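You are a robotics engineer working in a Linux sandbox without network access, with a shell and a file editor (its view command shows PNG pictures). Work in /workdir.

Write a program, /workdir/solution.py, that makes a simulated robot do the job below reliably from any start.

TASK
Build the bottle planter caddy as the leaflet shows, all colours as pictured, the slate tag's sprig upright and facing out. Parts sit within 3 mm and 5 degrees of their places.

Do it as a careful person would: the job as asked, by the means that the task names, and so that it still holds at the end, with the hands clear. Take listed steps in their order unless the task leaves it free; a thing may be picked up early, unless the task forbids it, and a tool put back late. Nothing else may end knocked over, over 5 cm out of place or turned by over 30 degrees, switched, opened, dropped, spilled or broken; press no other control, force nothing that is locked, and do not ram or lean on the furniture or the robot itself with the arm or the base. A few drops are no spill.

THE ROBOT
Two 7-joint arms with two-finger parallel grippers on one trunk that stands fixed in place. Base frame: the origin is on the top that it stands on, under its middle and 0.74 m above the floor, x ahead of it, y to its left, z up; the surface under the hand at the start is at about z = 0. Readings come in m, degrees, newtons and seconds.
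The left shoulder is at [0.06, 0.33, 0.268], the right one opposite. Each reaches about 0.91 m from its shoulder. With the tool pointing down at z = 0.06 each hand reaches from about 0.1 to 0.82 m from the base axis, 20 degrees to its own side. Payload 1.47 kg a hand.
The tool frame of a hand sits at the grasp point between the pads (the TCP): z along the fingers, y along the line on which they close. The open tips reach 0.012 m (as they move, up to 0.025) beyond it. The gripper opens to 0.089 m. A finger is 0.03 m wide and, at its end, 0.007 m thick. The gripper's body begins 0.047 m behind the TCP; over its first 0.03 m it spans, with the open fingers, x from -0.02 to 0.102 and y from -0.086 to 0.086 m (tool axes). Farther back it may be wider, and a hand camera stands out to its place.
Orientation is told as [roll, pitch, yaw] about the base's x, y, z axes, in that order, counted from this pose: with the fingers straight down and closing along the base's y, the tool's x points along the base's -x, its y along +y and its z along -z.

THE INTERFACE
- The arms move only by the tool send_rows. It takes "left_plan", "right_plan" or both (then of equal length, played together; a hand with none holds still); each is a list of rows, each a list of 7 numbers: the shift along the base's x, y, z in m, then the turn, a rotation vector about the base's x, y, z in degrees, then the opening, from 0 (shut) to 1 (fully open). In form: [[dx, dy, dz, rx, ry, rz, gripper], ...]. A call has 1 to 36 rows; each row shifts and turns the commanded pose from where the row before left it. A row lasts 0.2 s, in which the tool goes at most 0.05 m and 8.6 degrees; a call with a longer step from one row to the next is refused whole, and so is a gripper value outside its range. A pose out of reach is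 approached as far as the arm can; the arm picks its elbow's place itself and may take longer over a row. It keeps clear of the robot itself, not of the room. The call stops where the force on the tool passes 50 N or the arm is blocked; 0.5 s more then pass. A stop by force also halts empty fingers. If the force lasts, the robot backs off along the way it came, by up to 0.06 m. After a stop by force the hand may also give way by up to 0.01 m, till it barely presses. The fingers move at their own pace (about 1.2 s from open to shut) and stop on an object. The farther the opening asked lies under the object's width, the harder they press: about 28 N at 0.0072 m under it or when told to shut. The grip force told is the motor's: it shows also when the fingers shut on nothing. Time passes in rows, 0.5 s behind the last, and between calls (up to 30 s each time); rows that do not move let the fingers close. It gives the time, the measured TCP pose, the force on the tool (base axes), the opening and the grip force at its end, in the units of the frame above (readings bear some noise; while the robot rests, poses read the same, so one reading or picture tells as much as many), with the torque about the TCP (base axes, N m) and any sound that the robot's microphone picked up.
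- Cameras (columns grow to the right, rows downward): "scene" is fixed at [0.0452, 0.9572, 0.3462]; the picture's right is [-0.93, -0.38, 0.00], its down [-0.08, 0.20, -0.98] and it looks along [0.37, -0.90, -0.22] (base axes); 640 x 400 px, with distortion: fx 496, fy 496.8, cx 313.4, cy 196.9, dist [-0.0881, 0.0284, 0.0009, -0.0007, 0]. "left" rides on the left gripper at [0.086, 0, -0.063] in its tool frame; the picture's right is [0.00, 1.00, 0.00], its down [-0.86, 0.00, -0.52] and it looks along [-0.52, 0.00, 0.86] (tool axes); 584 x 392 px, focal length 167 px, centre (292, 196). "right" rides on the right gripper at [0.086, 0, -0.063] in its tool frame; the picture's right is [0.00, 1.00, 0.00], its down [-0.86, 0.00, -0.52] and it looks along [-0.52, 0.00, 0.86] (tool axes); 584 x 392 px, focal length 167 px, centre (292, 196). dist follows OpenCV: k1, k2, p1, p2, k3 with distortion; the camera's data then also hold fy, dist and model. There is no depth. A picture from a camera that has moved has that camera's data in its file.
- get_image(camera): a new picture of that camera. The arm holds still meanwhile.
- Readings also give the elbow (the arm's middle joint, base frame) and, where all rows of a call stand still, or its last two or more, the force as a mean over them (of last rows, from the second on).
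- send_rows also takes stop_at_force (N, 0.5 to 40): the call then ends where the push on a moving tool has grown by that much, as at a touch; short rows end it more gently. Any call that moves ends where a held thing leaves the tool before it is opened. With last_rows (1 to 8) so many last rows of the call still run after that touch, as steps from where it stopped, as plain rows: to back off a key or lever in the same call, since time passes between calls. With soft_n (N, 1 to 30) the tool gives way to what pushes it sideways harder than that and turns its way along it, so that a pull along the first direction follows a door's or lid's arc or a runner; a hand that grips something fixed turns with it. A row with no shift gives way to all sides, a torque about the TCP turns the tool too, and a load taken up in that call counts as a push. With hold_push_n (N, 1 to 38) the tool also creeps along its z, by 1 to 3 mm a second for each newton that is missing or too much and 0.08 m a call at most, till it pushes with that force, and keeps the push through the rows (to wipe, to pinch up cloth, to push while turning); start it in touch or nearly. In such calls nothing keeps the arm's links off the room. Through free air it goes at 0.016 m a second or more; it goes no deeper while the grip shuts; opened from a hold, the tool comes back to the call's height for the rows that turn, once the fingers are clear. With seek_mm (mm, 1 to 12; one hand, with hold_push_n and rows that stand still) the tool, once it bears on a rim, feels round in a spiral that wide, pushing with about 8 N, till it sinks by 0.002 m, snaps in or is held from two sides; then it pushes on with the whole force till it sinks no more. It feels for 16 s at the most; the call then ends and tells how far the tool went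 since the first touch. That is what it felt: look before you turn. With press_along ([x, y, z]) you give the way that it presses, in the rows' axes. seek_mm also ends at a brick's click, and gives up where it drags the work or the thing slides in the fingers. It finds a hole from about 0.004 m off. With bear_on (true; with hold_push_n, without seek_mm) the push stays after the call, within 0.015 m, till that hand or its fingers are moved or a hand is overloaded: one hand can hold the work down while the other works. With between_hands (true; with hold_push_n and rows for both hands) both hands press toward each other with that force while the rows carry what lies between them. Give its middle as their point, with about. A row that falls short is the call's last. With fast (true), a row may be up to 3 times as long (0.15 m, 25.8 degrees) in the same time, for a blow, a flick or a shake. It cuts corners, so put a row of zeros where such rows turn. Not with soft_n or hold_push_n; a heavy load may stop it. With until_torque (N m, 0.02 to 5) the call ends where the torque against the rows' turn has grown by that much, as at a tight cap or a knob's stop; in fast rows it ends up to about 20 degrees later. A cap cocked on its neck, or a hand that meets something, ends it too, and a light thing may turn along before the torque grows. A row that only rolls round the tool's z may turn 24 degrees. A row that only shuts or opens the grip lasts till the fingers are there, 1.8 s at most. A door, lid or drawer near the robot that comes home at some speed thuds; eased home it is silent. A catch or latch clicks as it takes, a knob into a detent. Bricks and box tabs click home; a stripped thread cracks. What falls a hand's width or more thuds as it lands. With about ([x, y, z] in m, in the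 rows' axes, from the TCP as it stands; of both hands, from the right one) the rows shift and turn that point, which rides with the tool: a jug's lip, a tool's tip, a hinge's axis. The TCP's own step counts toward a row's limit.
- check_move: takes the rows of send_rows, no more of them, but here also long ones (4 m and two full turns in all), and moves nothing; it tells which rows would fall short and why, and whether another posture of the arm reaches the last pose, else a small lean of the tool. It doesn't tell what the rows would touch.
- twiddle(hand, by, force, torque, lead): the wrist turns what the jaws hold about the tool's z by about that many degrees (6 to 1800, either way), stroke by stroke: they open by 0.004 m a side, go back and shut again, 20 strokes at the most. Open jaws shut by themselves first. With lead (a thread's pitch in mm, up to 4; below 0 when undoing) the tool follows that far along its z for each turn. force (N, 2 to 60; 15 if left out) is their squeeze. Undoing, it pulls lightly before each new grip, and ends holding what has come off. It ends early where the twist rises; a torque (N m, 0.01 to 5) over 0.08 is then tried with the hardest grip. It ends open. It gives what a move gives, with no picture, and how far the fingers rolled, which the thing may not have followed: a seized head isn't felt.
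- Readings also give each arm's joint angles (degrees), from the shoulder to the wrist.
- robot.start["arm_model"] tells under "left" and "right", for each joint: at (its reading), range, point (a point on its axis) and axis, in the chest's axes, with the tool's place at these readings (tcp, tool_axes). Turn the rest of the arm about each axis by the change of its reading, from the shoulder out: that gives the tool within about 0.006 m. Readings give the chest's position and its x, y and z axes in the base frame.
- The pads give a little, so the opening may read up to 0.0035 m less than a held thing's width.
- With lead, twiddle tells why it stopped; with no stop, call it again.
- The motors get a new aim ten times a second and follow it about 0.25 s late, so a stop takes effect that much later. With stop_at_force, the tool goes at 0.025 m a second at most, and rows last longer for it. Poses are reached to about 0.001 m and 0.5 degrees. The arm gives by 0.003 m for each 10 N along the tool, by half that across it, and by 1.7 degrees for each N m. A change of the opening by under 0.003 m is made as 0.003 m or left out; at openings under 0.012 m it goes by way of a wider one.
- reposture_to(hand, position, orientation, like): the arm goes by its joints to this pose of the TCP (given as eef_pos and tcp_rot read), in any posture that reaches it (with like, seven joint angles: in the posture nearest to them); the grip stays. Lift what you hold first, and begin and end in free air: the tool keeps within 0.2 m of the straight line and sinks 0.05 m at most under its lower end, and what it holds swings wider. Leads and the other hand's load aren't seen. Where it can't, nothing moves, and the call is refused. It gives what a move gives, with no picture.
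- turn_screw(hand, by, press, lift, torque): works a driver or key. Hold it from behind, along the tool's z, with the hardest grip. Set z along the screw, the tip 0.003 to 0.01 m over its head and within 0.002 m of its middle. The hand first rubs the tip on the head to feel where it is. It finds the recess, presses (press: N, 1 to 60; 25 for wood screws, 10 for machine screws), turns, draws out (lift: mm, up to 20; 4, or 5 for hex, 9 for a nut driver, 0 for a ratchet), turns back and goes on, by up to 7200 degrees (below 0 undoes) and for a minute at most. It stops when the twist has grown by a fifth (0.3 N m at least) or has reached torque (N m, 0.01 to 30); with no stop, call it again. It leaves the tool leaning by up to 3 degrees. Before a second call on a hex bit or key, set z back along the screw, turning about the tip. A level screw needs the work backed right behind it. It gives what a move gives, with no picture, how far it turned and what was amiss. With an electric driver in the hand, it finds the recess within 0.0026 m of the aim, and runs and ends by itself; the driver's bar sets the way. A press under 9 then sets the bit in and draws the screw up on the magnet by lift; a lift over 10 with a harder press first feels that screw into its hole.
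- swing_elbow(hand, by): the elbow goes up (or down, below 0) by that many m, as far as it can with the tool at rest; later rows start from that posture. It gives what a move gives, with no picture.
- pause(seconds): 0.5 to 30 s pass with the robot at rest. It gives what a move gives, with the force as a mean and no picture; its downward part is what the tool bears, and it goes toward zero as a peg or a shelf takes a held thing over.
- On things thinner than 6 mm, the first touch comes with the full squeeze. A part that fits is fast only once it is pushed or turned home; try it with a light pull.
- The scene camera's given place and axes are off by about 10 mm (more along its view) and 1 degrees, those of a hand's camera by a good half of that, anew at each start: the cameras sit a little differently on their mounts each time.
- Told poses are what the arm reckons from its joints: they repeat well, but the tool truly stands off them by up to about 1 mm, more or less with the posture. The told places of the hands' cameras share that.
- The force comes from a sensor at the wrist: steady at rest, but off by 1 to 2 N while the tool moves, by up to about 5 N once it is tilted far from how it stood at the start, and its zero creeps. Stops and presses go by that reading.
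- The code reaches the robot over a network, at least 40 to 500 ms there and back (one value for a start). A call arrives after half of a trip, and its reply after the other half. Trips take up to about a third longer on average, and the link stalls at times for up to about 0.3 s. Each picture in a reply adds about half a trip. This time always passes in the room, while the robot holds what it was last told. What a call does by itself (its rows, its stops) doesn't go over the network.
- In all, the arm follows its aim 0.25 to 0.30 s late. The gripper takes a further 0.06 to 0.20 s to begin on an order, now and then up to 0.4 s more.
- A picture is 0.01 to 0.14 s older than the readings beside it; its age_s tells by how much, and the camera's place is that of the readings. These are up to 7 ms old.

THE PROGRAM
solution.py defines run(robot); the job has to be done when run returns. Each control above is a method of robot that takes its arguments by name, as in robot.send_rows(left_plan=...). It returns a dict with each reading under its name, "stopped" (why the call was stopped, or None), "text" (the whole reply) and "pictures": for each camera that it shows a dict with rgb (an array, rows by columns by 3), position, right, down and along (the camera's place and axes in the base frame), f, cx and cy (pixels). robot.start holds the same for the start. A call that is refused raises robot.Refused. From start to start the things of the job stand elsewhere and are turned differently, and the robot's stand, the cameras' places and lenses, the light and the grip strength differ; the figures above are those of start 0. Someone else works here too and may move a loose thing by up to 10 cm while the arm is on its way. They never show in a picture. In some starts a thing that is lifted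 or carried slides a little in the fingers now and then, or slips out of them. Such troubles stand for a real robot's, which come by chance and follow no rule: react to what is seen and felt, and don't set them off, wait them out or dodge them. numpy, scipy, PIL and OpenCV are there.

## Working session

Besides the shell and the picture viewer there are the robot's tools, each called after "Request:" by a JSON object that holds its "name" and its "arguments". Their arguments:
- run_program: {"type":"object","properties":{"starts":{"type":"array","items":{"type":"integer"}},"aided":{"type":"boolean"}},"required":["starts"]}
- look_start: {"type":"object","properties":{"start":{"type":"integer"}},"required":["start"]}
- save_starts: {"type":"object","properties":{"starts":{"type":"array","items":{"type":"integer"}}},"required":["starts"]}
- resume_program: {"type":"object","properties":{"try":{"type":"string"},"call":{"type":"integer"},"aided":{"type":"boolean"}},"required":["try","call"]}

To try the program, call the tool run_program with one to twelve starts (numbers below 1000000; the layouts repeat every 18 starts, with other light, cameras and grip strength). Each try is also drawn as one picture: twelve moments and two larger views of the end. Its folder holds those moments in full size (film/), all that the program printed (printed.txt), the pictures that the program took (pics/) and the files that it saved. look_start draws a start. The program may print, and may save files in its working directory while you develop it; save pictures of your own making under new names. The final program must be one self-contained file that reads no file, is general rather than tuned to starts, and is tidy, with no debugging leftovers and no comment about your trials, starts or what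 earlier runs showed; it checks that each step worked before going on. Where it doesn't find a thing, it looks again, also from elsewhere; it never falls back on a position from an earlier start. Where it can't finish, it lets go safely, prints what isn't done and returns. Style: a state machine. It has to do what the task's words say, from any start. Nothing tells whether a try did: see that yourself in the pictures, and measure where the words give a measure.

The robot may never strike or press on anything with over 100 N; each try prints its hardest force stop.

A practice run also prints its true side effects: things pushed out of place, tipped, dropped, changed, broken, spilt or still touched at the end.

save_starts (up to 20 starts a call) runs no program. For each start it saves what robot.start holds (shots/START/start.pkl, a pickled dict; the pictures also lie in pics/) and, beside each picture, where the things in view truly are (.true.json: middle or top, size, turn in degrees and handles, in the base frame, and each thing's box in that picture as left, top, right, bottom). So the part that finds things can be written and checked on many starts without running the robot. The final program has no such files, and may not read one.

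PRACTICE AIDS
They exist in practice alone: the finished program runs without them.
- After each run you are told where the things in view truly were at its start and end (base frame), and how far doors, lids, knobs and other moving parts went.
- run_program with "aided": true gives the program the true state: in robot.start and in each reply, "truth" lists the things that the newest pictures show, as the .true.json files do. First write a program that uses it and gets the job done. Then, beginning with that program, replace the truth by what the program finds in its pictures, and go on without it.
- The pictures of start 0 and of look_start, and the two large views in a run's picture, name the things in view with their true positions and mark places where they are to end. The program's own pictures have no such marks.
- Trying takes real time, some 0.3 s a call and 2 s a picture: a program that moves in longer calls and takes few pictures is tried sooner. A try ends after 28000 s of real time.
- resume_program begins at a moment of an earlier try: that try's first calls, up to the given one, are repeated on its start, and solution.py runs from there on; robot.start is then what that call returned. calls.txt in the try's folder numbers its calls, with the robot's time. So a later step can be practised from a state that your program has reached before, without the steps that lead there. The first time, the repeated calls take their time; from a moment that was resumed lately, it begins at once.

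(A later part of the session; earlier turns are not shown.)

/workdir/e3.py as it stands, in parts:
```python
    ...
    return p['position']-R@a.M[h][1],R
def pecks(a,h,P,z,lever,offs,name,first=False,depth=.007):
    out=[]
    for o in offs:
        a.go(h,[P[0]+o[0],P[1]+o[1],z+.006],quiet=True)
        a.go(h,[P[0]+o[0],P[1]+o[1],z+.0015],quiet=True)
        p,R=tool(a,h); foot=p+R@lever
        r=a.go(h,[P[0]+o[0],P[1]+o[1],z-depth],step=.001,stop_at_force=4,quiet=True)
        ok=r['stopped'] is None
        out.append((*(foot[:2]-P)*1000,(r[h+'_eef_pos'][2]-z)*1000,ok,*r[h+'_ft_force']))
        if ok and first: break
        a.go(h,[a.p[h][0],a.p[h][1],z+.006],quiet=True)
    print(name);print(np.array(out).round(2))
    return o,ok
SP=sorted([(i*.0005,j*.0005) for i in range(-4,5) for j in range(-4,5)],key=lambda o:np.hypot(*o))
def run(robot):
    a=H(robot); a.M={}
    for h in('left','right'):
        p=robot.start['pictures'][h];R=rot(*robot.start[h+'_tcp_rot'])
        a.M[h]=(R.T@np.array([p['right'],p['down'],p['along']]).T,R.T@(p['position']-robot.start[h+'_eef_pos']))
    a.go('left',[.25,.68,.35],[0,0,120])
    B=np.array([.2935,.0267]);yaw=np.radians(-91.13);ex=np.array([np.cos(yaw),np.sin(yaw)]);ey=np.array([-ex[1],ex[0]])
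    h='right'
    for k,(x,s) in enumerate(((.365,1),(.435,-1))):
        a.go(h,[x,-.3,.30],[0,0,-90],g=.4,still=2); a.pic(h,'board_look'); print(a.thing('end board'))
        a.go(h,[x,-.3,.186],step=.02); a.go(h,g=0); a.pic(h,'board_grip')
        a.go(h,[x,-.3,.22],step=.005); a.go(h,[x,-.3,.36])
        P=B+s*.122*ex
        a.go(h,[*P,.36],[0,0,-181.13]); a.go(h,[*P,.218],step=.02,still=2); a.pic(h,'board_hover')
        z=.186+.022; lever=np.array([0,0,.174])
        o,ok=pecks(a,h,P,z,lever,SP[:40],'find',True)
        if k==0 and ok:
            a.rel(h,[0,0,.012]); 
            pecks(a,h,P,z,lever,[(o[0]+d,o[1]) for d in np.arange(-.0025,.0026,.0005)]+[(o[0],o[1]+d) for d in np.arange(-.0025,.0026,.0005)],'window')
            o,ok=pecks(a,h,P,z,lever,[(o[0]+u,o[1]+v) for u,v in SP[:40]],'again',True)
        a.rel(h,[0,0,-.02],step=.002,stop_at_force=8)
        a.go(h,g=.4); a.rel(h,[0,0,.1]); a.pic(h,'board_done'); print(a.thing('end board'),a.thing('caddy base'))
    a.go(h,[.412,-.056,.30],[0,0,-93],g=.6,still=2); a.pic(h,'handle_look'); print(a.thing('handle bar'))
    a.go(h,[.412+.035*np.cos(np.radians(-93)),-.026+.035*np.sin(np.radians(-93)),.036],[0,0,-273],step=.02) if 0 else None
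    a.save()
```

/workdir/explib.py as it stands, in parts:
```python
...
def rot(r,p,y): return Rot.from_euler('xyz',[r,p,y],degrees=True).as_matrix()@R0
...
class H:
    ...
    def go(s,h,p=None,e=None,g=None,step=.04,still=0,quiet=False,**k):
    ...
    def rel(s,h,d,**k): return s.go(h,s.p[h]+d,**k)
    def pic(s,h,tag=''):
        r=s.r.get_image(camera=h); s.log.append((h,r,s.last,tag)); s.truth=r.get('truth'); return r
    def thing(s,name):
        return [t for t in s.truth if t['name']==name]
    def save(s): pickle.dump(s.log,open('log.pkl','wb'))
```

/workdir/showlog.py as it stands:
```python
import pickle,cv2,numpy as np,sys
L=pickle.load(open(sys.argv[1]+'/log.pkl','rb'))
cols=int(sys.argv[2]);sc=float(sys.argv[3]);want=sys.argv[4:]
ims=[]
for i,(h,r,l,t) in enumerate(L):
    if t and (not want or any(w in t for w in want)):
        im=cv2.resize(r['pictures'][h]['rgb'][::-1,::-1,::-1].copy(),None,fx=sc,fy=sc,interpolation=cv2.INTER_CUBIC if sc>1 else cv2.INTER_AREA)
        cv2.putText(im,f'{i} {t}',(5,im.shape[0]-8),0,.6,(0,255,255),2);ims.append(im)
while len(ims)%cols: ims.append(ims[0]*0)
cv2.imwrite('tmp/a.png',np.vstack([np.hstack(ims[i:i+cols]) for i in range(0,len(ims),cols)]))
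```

```bash
cd /workdir; sed -n 8,40p runs/006_start1/printed.txt | cut -c1-150;python3 showlog.py runs/006_start1 3 1 board_grip board_hover board_done
```

```text
go right [ 0.2911 -0.0953  0.36  ] [   0.      0.   -181.13] t 17.2 err [-0.594   0.8763 -0.2   ] [0.2, 0.0, 178.9] F [0.2, 0.0, -0.8] [0.0, 0.03, 0.0
go right [ 0.2911 -0.0953  0.218 ] [   0.      0.   -181.13] t 19.9 err [-0.194   0.3763 -0.4   ] [0.2, 0.0, 179.0] F [0.0, 0.0, -1.1] [-0.01, -0.01, 
find
[[-0.13 -0.99 -6.5   1.    0.1   0.2  -0.8 ]]
go right [ 0.2911 -0.0953  0.213 ] [   0.      0.   -181.13] t 25.0 err [-1.094   0.1763 -0.1   ] [0.2, 0.0, 178.9] F [0.0, -0.1, -1.3] [0.02, -0.01, 
window
[[-2.67 -1.53 -0.1   0.    0.2   0.1   0.3 ]
 [-2.69 -1.32 -0.1   0.   -0.1   0.2   0.5 ]
 [-1.86 -2.24 -0.1   0.   -0.3   0.    0.1 ]
 [-0.7  -1.93  0.    0.   -0.1   0.1   0.  ]
 [-0.73 -1.59  0.    0.   -0.1   0.    0.1 ]
 [-0.73 -1.59 -6.6   1.    0.3   0.7  -0.5 ]
 [-0.36 -1.09 -5.7   1.    0.3   0.8  -0.4 ]
 [ 0.99 -1.09 -5.3   1.    0.1   0.4  -0.7 ]
 [ 0.91 -0.98 -5.    1.   -0.4   0.4  -0.4 ]
 [ 1.41 -1.74  0.1   0.   -0.1  -0.1   0.3 ]
 [ 2.04 -1.52  0.1   0.   -0.2  -0.3   0.6 ]
 [ 0.03 -4.44 -0.1   0.   -0.2   0.2   0.6 ]
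 [-0.55 -3.16  0.    0.   -0.1  -0.1   0.4 ]
 [ 0.47 -4.2  -0.1   0.   -0.1  -0.1   0.6 ]
 [-0.15 -2.67  0.    0.   -0.3   0.1   0.7 ]
 [ 0.12 -2.3  -0.1   0.   -0.4  -0.3   0.3 ]
 [-0.71 -1.55 -6.4   1.    0.2   1.2  -0.2 ]
 [-0.51 -1.35 -5.8   1.    0.3   0.7  -0.3 ]
 [-0.44 -0.93 -6.    1.    0.    0.   -0.7 ]
 [-0.49 -0.44 -5.8   1.    0.1   0.   -0.8 ]
 [-0.36 -0.02 -4.8   1.    0.2  -0.5  -0.6 ]
 [-0.55  0.29 -4.3   1.    0.   -0.3  -0.7 ]]
again
[[-0.31 -2.29  0.2   0.   -0.2  -0.2   0.4 ]
 [-1.28 -1.52 -6.5   1.    0.5   0.4  -0.2 ]]
go right [ 0.2906 -0.0953  0.181 ] [   0.2    0.  -181.1] t 138.6 err [-0.194   0.7763  7.    ] [0.0, 0.1, 178.9] F [0.9, 0.3, 0.2] [0.1, -0.03, 0.0] 
go right [ 0.2904 -0.0945  0.188 ] [   0.     0.1 -181.1] t 140.0 err [0.1 0.  0. ] [0.0, 0.1, 178.9] F [0.3, -0.1, 0.0] [0.01, 0.05, 0.01] w 0.0352 0
```

View /workdir/tmp/a.png

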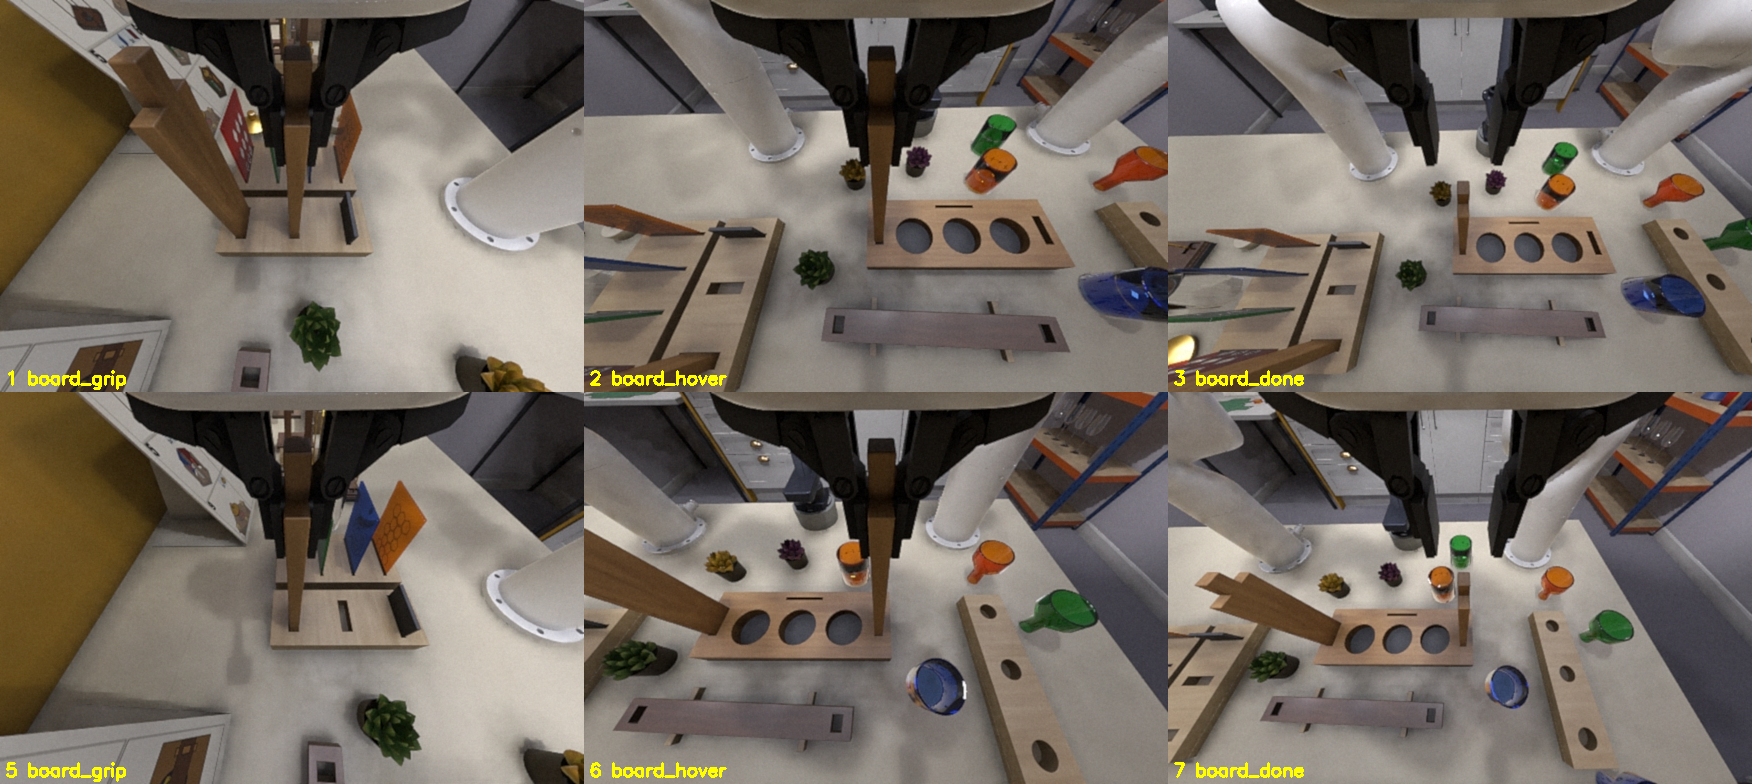

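```bash
cd /workdir; tail -4 runs/006_start1/calls.txt
python3 - <<'E'
s=open('e3.py').read()
head=s[:s.index('def run')]
body='''
def run(robot):
    a=H(robot); a.M={}
    a.g['right']=.6
    a.e['left'][2]%=360
    for h in('left','right'):
        p=robot.get_image(camera=h)['pictures'][h];R=rot(*robot.start[h+'_tcp_rot'])
        a.M[h]=(R.T@np.array([p['right'],p['down'],p['along']]).T,R.T@(p['position']-robot.start[h+'_eef_pos']))
    B=np.array([.2935,.0267]);yaw=np.radians(-91.13);ex=np.array([np.cos(yaw),np.sin(yaw)]);ey=np.array([-ex[1],ex[0]])
    # tag by its edges, left hand, leaning
    a.go('right',[.40,-.2,.36],[0,0,-90]); a.go('right',[.25,-.68,.36],[0,0,-120])
    h='left'
    a.go(h,[.45,.33,.36],[0,0,60]); a.go(h,[.35,-.1,.36],[0,0,0]); a.go(h,[.25,-.3,.22],[0,-22,0],g=.75,still=3); a.pic(h,'tag_look'); print(a.thing('engraved slate tag'))
    zt=np.array([np.sin(np.radians(22)),0,-np.cos(np.radians(22))]); G=np.array([.295,-.3,.052])-.010*zt
    a.go(h,G-.05*zt,still=2); a.pic(h,'tag_pre'); a.go(h,G,step=.005,stop_at_force=4); a.go(h,g=0); a.pic(h,'tag_grip')
    a.rel(h,[0,0,.03],step=.005); a.rel(h,[-.03,0,.12]); a.pic(h,'tag_up'); print(a.thing('engraved slate tag'))
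    S=B-.039*ey; off=G-[.295,-.3,.012]; Rz=Rot.from_euler('z',-1.13,degrees=True).as_matrix(); off=Rz@off
    P=S+off[:2]; z=.034+off[2]
    a.go(h,[.2,-.2,.32]); a.go(h,[.2,P[1],.32],[0,-22,-1.13]); a.go(h,[*P,z+.05]); a.go(h,[*P,z+.012],still=2); a.pic(h,'tag_hover')
    lever=-(a.R[h].T@off)
    def pk(offs,name,first=False):
        return pecks(a,h,P,z,lever,offs,name,first,ref=S)
    o,ok=pk(SP[:40],'find',True)
    a.rel(h,[0,0,.012]); pk([(o[0]+d,o[1]) for d in np.arange(-.0025,.0026,.0005)]+[(o[0],o[1]+d) for d in np.arange(-.0025,.0026,.0005)],'window')
    pk([(o[0]+u,o[1]+v) for u,v in SP[:40]],'again',True)
    a.rel(h,[0,0,-.02],step=.002,stop_at_force=8); a.pic(h,'tag_in')
    a.go(h,g=.75); a.rel(h,-.06*zt); a.pic(h,'tag_done'); print(a.thing('engraved slate tag'))
    a.rel(h,[0,0,.22]); a.go(h,[.35,.2,.36],[0,0,0]); a.go(h,[.45,.33,.36],[0,0,60]); a.go(h,[.25,.68,.35],[0,0,120])
    h='right'
    a.go(h,[.40,-.3,.36],[0,0,-93]); u=np.array([np.cos(np.radians(-93)),np.sin(np.radians(-93))]); G=np.array([.412,-.026])-.035*u
    a.go(h,[*G,.36]); a.go(h,[*G,.12],still=2); a.pic(h,'handle_pre'); a.go(h,[*G,.038],step=.01,stop_at_force=4); a.go(h,g=0); a.pic(h,'handle_grip')
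    a.go(h,[*G,.29]); a.pic(h,'handle_up')
    P=B-.035*ex; z=.219+.026
    a.go(h,[P[0]+.035,P[1],z+.02],[0,0,-91.13],still=2); a.pic(h,'handle_side')
    a.go(h,[*P,z+.01],still=2); a.pic(h,'handle_hover')
    lever=np.array([0,0,.026])
    o,ok=pecks(a,h,P,z,lever,SP[:40],'find',True)
    a.rel(h,[0,0,.012]); pecks(a,h,P,z,lever,[(o[0]+d,o[1]) for d in np.arange(-.0025,.0026,.0005)]+[(o[0],o[1]+d) for d in np.arange(-.0025,.0026,.0005)],'window')
    pecks(a,h,P,z,lever,[(o[0]+u,o[1]+v) for u,v in SP[:40]],'again',True)
    a.rel(h,[0,0,-.02],step=.002,stop_at_force=8); a.pic(h,'handle_in')
    a.go(h,g=.6); a.rel(h,[0,0,.08]); a.pic(h,'handle_done'); print(a.thing('handle bar'),a.thing('end board'))
    a.save()
'''
head=head.replace('depth=.007):','depth=.007,ref=None):').replace('(foot[:2]-P)','(foot[:2]-(P if ref is None else ref))').replace(",ok,*r[h+'_ft_force'])",",ok)").replace("print(np.array(out).round(2))","print(np.array(out).round(1).tolist())")
open('e4.py','w').write(head+body)
E
cat explib.py e4.py > solution.py
```

```text
156 168.8 s send_rows
157 168.9 s get_image
158 172.4 s send_rows
159 172.5 s get_image
```

Request:
{"name": "resume_program", "arguments": {"try": "006_start1", "call": 158, "aided": true}}

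```text
start 1: the program ran to its end; ended at 1106 s after 1070 calls; force stops 0; side effects: none; picture: runs/007_start1/film.png
truly, at the start (base frame, m): caddy base middle [0.294, 0.026, 0.017], turned -91.0 degrees; green bottle cup middle [0.092, 0.148, 0.035], turned 61.0 degrees; green bottle neck middle [0.298, 0.398, 0.04], turned -25.0 degrees; green succulent middle [0.344, -0.184, 0.031], turned 89.0 degrees; amber bottle cup middle [0.187, 0.106, 0.035], turned 171.0 degrees; amber bottle neck middle [0.201, 0.338, 0.04], turned 23.0 degrees; purple succulent middle [0.151, -0.018, 0.031], turned 43.0 degrees; blue bottle cup middle [0.381, 0.212, 0.035], turned -85.0 degrees; blue bottle neck middle [0.5, 0.343, 0.04], turned -155.0 degrees; yellow succulent middle [0.179, -0.139, 0.031], turned -78.0 degrees; end board middle [0.365, -0.3, 0.115], turned 0.0 degrees; end board middle [0.435, -0.3, 0.115], turned 0.0 degrees; handle bar middle [0.412, -0.026, 0.019], turned -93.0 degrees; engraved slate tag middle [0.295, -0.3, 0.037], turned -90.0 degrees; planter leaflet middle [0.614, 0.016, 0.133], turned -93.0 degrees; red lantern pane middle [0.442, -0.408, 0.071], turned -90.0 degrees
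truly, at the end (base frame, m): caddy base middle [0.305, 0.187, 0.017], turned -98.0 degrees; green bottle cup middle [0.092, 0.148, 0.035], turned 61.0 degrees; green bottle neck middle [0.299, 0.403, 0.04], turned -23.0 degrees; green succulent middle [0.344, -0.184, 0.031], turned 89.0 degrees; amber bottle cup middle [0.187, 0.106, 0.035], turned 171.0 degrees; amber bottle neck middle [0.201, 0.338, 0.04], turned 23.0 degrees; purple succulent middle [0.151, -0.018, 0.031], turned 43.0 degrees; blue bottle cup middle [0.39, 0.218, 0.035], turned -95.0 degrees; blue bottle neck middle [0.5, 0.343, 0.04], turned -155.0 degrees; yellow succulent middle [0.179, -0.139, 0.031], turned -78.0 degrees; end board middle [0.288, 0.069, 0.117], turned -98.0 degrees; end board middle [0.323, 0.307, 0.117], turned -99.0 degrees; handle bar middle [0.294, 0.036, 0.138], turned -74.0 degrees; engraved slate tag middle [0.209, 0.015, 0.003], turned -51.0 degrees; handle rest middle [0.412, -0.026, 0.006], turned -93.0 degrees; planter leaflet middle [0.614, 0.016, 0.133], turned -93.0 degrees
 -0.3] [0.0, -0.2, -91.0] F [0.4, 0.2, -0.4] [0.0, 0.07, 0.01] w 0.032 28.1 
window
[[-3.2, -2.0, 0.2, 0.0], [-3.2, -1.6, 0.1, 0.0], [-1.8, -2.4, 0.1, 0.0], [-2.5, -1.5, 0.1, 0.0], [-1.6, -2.0, 0.3, 0.0], [-1.5, -1.6, 0.0, 0.0], [-0.2, -2.1, 0.0, 0.0], [-0.1, -1.5, 0.2, 0.0], [1.2, -2.0, 0.0, 0.0], [0.8, -1.6, 0.0, 0.0], [1.5, -2.3, 0.0, 0.0], [-0.8, -4.5, 0.2, 0.0], [-1.0, -4.2, -0.1, 0.0], [-1.1, -3.7, 0.1, 0.0], [-0.8, -2.7, 0.1, 0.0], [-0.4, -2.9, 0.1, 0.0], [-0.9, -1.5, 0.3, 0.0], [-1.0, -1.3, -0.1, 0.0], [-0.9, -0.8, 0.3, 0.0], [-0.9, -0.4, 0.2, 0.0], [-1.0, 0.0, 0.0, 0.0], [-0.8, 0.5, 0.2, 0.0]]
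again
[[-1.2, -1.2, 0.1, 0.0], [-1.7, -2.1, 0.1, 0.0], [-0.5, -2.5, 0.2, 0.0], [-1.7, -1.4, 0.1, 0.0], [-0.5, -2.0, 0.1, 0.0], [-1.2, -2.8, 0.1, 0.0], [-1.5, -1.4, 0.1, 0.0], [-0.0, -2.4, 0.1, 0.0], [-1.1, -1.6, 0.0, 0.0], [-1.7, -2.1, -0.1, 0.0], [-0.3, -3.3, 0.1, 0.0], [-1.0, -1.0, 0.2, 0.0], [0.2, -1.9, 0.0, 0.0], [-1.8, -2.2, 0.2, 0.0], [-2.1, -2.2, 0.0, 0.0], [-1.5, -2.3, 0.0, 0.0], [-2.0, -1.4, 0.0, 0.0], [-0.5, -3.6, 0.1, 0.0], [-1.1, -1.0, 0.1, 0.0], [0.6, -2.2, 0.0, 0.0], [-0.6, -1.3, 0.2, 0.0], [-1.8, -2.9, 0.1, 0.0], [-2.1, -0.4, 0.0, 0.0], [0.1, -2.7, 0.1, 0.0], [0.4, -1.0, 0.1, 0.0], [-2.1, -1.5, 0.1, 0.0], [-1.0, -3.5, 0.3, 0.0], [-1.4, -0.8, 0.0, 0.0], [1.0, -2.7, 0.2, 0.0], [-2.9, -2.8, 0.0, 0.0], [-2.4, -1.0, 0.2, 0.0], [-1.4, -3.8, 0.0, 0.0], [-1.6, -0.6, 0.2, 0.0], [-0.2, -4.0, 0.1, 0.0], [0.0, -0.2, 0.2, 0.0], [-0.0, -2.6, -0.1, 0.0], [0.3, -0.9, 0.1, 0.0], [-2.1, -3.3, 0.2, 0.0], [-2.9, -0.8, 0.2, 0.0], [-2.2, -4.1, -0.1, 0.0]]
go right [0.292  0.0582 0.231 ] [  0.   -0.2 -91. ] t 1103.5 err [ 0.8  0.8 14.2] [0.1, 0.2, -91.0] F [0.6, 0.6, 1.0] [-0.07, 0.11, 0.02] w 0.032 27.3 stopped in row 8 (right hand): the force
go right [0.2928 0.059  0.2452] [  0.1   0.2 -91. ] t 1104.8 err [-0.6 -1.  -0.4] [-0.2, -0.2, -91.0] F [0.6, 0.6, 0.5] [-0.08, 0.09, 0.02] w 0.0531 0.1 
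go right [0.2928 0.059  0.3252] [  0.1   0.2 -91. ] t 1105.9 err [-0.3 -1.5 -0.4] [-0.2, -0.1, -91.0] F [0.8, 0.6, 0.4] [-0.09, 0.13, 0.02] w 0.0531 0.1 
[{'name': 'handle bar', 'centre': [0.294, 0.036, 0.138], 'size': [0.28, 0.032, 0.014], 'yaw': -74.0, 'tilt': 74, 'foot_top_z': [0.0, 0.275]}] [{'name': 'end board', 'centre': [0.288, 0.069, 0.117], 'size': [0.012, 0.044, 0.205], 'yaw': -98.0, 'tilt': 2, 'foot_top_z': [0.014, 0.219]}, {'name': 'end board', 'centre': [0.323, 0.307, 0.117], 'size': [0.012, 0.044, 0.205], 'yaw': -99.0, 'tilt': 0, 'foot_top_z': [0.014, 0.219]}]
```

```bash
cd /workdir && ls && cat explib.py && cat e4.py
```

```text
e1.py
e2.py
e3.py
e4.py
explib.py
geo.py
kin.py
m1.py
m2.py
m3.py
pics
runs
shots
showlog.py
solution.py
start0
tmp
tools_mont.py
import numpy as np, time, pickle
from scipy.spatial.transform import Rotation as Rot
R0=np.diag([-1.,1,-1])
np.set_printoptions(precision=4,suppress=True,linewidth=170)
def rot(r,p,y): return Rot.from_euler('xyz',[r,p,y],degrees=True).as_matrix()@R0
AX={'left':np.array([.06,.33]),'right':np.array([.06,-.33])}
class H:
    def __init__(s,robot):
        s.r=robot; s.last=robot.start
        s.p={h:np.array(robot.start[h+'_eef_pos']) for h in('left','right')}
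        s.R={h:rot(*robot.start[h+'_tcp_rot']) for h in('left','right')}
        s.e={h:np.array(robot.start[h+'_tcp_rot']) for h in('left','right')}
        s.g={'left':1,'right':1}; s.log=[]
    def sync(s,h):
        s.p[h]=np.array(s.last[h+'_eef_pos']); e=np.array(s.last[h+'_tcp_rot']); s.R[h]=rot(*e)
        e[2]+=360*np.round((s.e[h][2]-e[2])/360); s.e[h]=e
    def go(s,h,p=None,e=None,g=None,step=.04,still=0,quiet=False,**k):
        p=s.p[h] if p is None else np.array(p,float); e=s.e[h] if e is None else np.array(e,float); g=s.g[h] if g is None else g
        d=p-s.p[h]; de=e-s.e[h]
        n=int(max(1,np.ceil(np.linalg.norm(d)/step),np.ceil(np.linalg.norm(de)/8)))
        rows=[];R=s.R[h]
        for i in range(1,n+1):
            R2=rot(*(s.e[h]+de*i/n)); rows.append([*(d/n),*Rot.from_matrix(R2@R.T).as_rotvec(degrees=True),g]); R=R2
        rows+=[[0,0,0,0,0,0,g]]*still
        for i in range(0,len(rows),36):
            r=s.r.send_rows(**{h+'_plan':rows[i:i+36]},**k)
        s.p[h]=p;s.R[h]=R;s.g[h]=g;s.e[h]=e;s.last=r
        err=np.array(r[h+'_eef_pos'])-p
        if not quiet: print('go',h,p,e,'t',r['t'],'err',err*1000,r[h+'_tcp_rot'],'F',r[h+'_ft_force'],r[h+'_wrist_torque'],'w',r[h+'_grip_width'],r[h+'_gripper_force'],(r['stopped'] or '')[:40])
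        std=('stopped','text','t','pictures','truth','chest')
        ex={k:v for k,v in r.items() if not k.startswith(('left_','right_','chest')) and k not in std and 'joints allow' not in k}
        if ex and not quiet and not r['stopped']: print('   ',ex)
        if r['stopped'] or np.linalg.norm(err)>.006: s.sync(h)
        return r
    def rel(s,h,d,**k): return s.go(h,s.p[h]+d,**k)
    def pic(s,h,tag=''):
        r=s.r.get_image(camera=h); s.log.append((h,r,s.last,tag)); s.truth=r.get('truth'); return r
    def thing(s,name):
        return [t for t in s.truth if t['name']==name]
    def save(s): pickle.dump(s.log,open('log.pkl','wb'))
def tool(a,h):
    p=a.r.get_image(camera=h)['pictures'][h]
    Rc=np.array([p['right'],p['down'],p['along']]).T
    R=Rc@a.M[h][0].T
    return p['position']-R@a.M[h][1],R
def pecks(a,h,P,z,lever,offs,name,first=False,depth=.007,ref=None):
    out=[]
    for o in offs:
        a.go(h,[P[0]+o[0],P[1]+o[1],z+.006],quiet=True)
        a.go(h,[P[0]+o[0],P[1]+o[1],z+.0015],quiet=True)
        p,R=tool(a,h); foot=p+R@lever
        r=a.go(h,[P[0]+o[0],P[1]+o[1],z-depth],step=.001,stop_at_force=4,quiet=True)
        ok=r['stopped'] is None
        out.append((*(foot[:2]-(P if ref is None else ref))*1000,(r[h+'_eef_pos'][2]-z)*1000,ok))
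        if ok and first: break
        a.go(h,[a.p[h][0],a.p[h][1],z+.006],quiet=True)
    print(name);print(np.array(out).round(1).tolist())
    return o,ok
SP=sorted([(i*.0005,j*.0005) for i in range(-4,5) for j in range(-4,5)],key=lambda o:np.hypot(*o))

def run(robot):
    a=H(robot); a.M={}
    a.g['right']=.6
    a.e['left'][2]%=360
    for h in('left','right'):
        p=robot.get_image(camera=h)['pictures'][h];R=rot(*robot.start[h+'_tcp_rot'])
        a.M[h]=(R.T@np.array([p['right'],p['down'],p['along']]).T,R.T@(p['position']-robot.start[h+'_eef_pos']))
    B=np.array([.2935,.0267]);yaw=np.radians(-91.13);ex=np.array([np.cos(yaw),np.sin(yaw)]);ey=np.array([-ex[1],ex[0]])
    # tag by its edges, left hand, leaning
    a.go('right',[.40,-.2,.36],[0,0,-90]); a.go('right',[.25,-.68,.36],[0,0,-120])
    h='left'
    a.go(h,[.45,.33,.36],[0,0,60]); a.go(h,[.35,-.1,.36],[0,0,0]); a.go(h,[.25,-.3,.22],[0,-22,0],g=.75,still=3); a.pic(h,'tag_look'); print(a.thing('engraved slate tag'))
    zt=np.array([np.sin(np.radians(22)),0,-np.cos(np.radians(22))]); G=np.array([.295,-.3,.052])-.010*zt
    a.go(h,G-.05*zt,still=2); a.pic(h,'tag_pre'); a.go(h,G,step=.005,stop_at_force=4); a.go(h,g=0); a.pic(h,'tag_grip')
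    a.rel(h,[0,0,.03],step=.005); a.rel(h,[-.03,0,.12]); a.pic(h,'tag_up'); print(a.thing('engraved slate tag'))
    S=B-.039*ey; off=G-[.295,-.3,.012]; Rz=Rot.from_euler('z',-1.13,degrees=True).as_matrix(); off=Rz@off
    P=S+off[:2]; z=.034+off[2]
    a.go(h,[.2,-.2,.32]); a.go(h,[.2,P[1],.32],[0,-22,-1.13]); a.go(h,[*P,z+.05]); a.go(h,[*P,z+.012],still=2); a.pic(h,'tag_hover')
    lever=-(a.R[h].T@off)
    def pk(offs,name,first=False):
        return pecks(a,h,P,z,lever,offs,name,first,ref=S)
    o,ok=pk(SP[:40],'find',True)
    a.rel(h,[0,0,.012]); pk([(o[0]+d,o[1]) for d in np.arange(-.0025,.0026,.0005)]+[(o[0],o[1]+d) for d in np.arange(-.0025,.0026,.0005)],'window')
    pk([(o[0]+u,o[1]+v) for u,v in SP[:40]],'again',True)
    a.rel(h,[0,0,-.02],step=.002,stop_at_force=8); a.pic(h,'tag_in')
    a.go(h,g=.75); a.rel(h,-.06*zt); a.pic(h,'tag_done'); print(a.thing('engraved slate tag'))
    a.rel(h,[0,0,.22]); a.go(h,[.35,.2,.36],[0,0,0]); a.go(h,[.45,.33,.36],[0,0,60]); a.go(h,[.25,.68,.35],[0,0,120])
    h='right'
    a.go(h,[.40,-.3,.36],[0,0,-93]); u=np.array([np.cos(np.radians(-93)),np.sin(np.radians(-93))]); G=np.array([.412,-.026])-.035*u
    a.go(h,[*G,.36]); a.go(h,[*G,.12],still=2); a.pic(h,'handle_pre'); a.go(h,[*G,.038],step=.01,stop_at_force=4); a.go(h,g=0); a.pic(h,'handle_grip')
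    a.go(h,[*G,.29]); a.pic(h,'handle_up')
    P=B-.035*ex; z=.219+.026
    a.go(h,[P[0]+.035,P[1],z+.02],[0,0,-91.13],still=2); a.pic(h,'handle_side')
    a.go(h,[*P,z+.01],still=2); a.pic(h,'handle_hover')
    lever=np.array([0,0,.026])
    o,ok=pecks(a,h,P,z,lever,SP[:40],'find',True)
    a.rel(h,[0,0,.012]); pecks(a,h,P,z,lever,[(o[0]+d,o[1]) for d in np.arange(-.0025,.0026,.0005)]+[(o[0],o[1]+d) for d in np.arange(-.0025,.0026,.0005)],'window')
    pecks(a,h,P,z,lever,[(o[0]+u,o[1]+v) for u,v in SP[:40]],'again',True)
    a.rel(h,[0,0,-.02],step=.002,stop_at_force=8); a.pic(h,'handle_in')
    a.go(h,g=.6); a.rel(h,[0,0,.08]); a.pic(h,'handle_done'); print(a.thing('handle bar'),a.thing('end board'))
    a.save()
```

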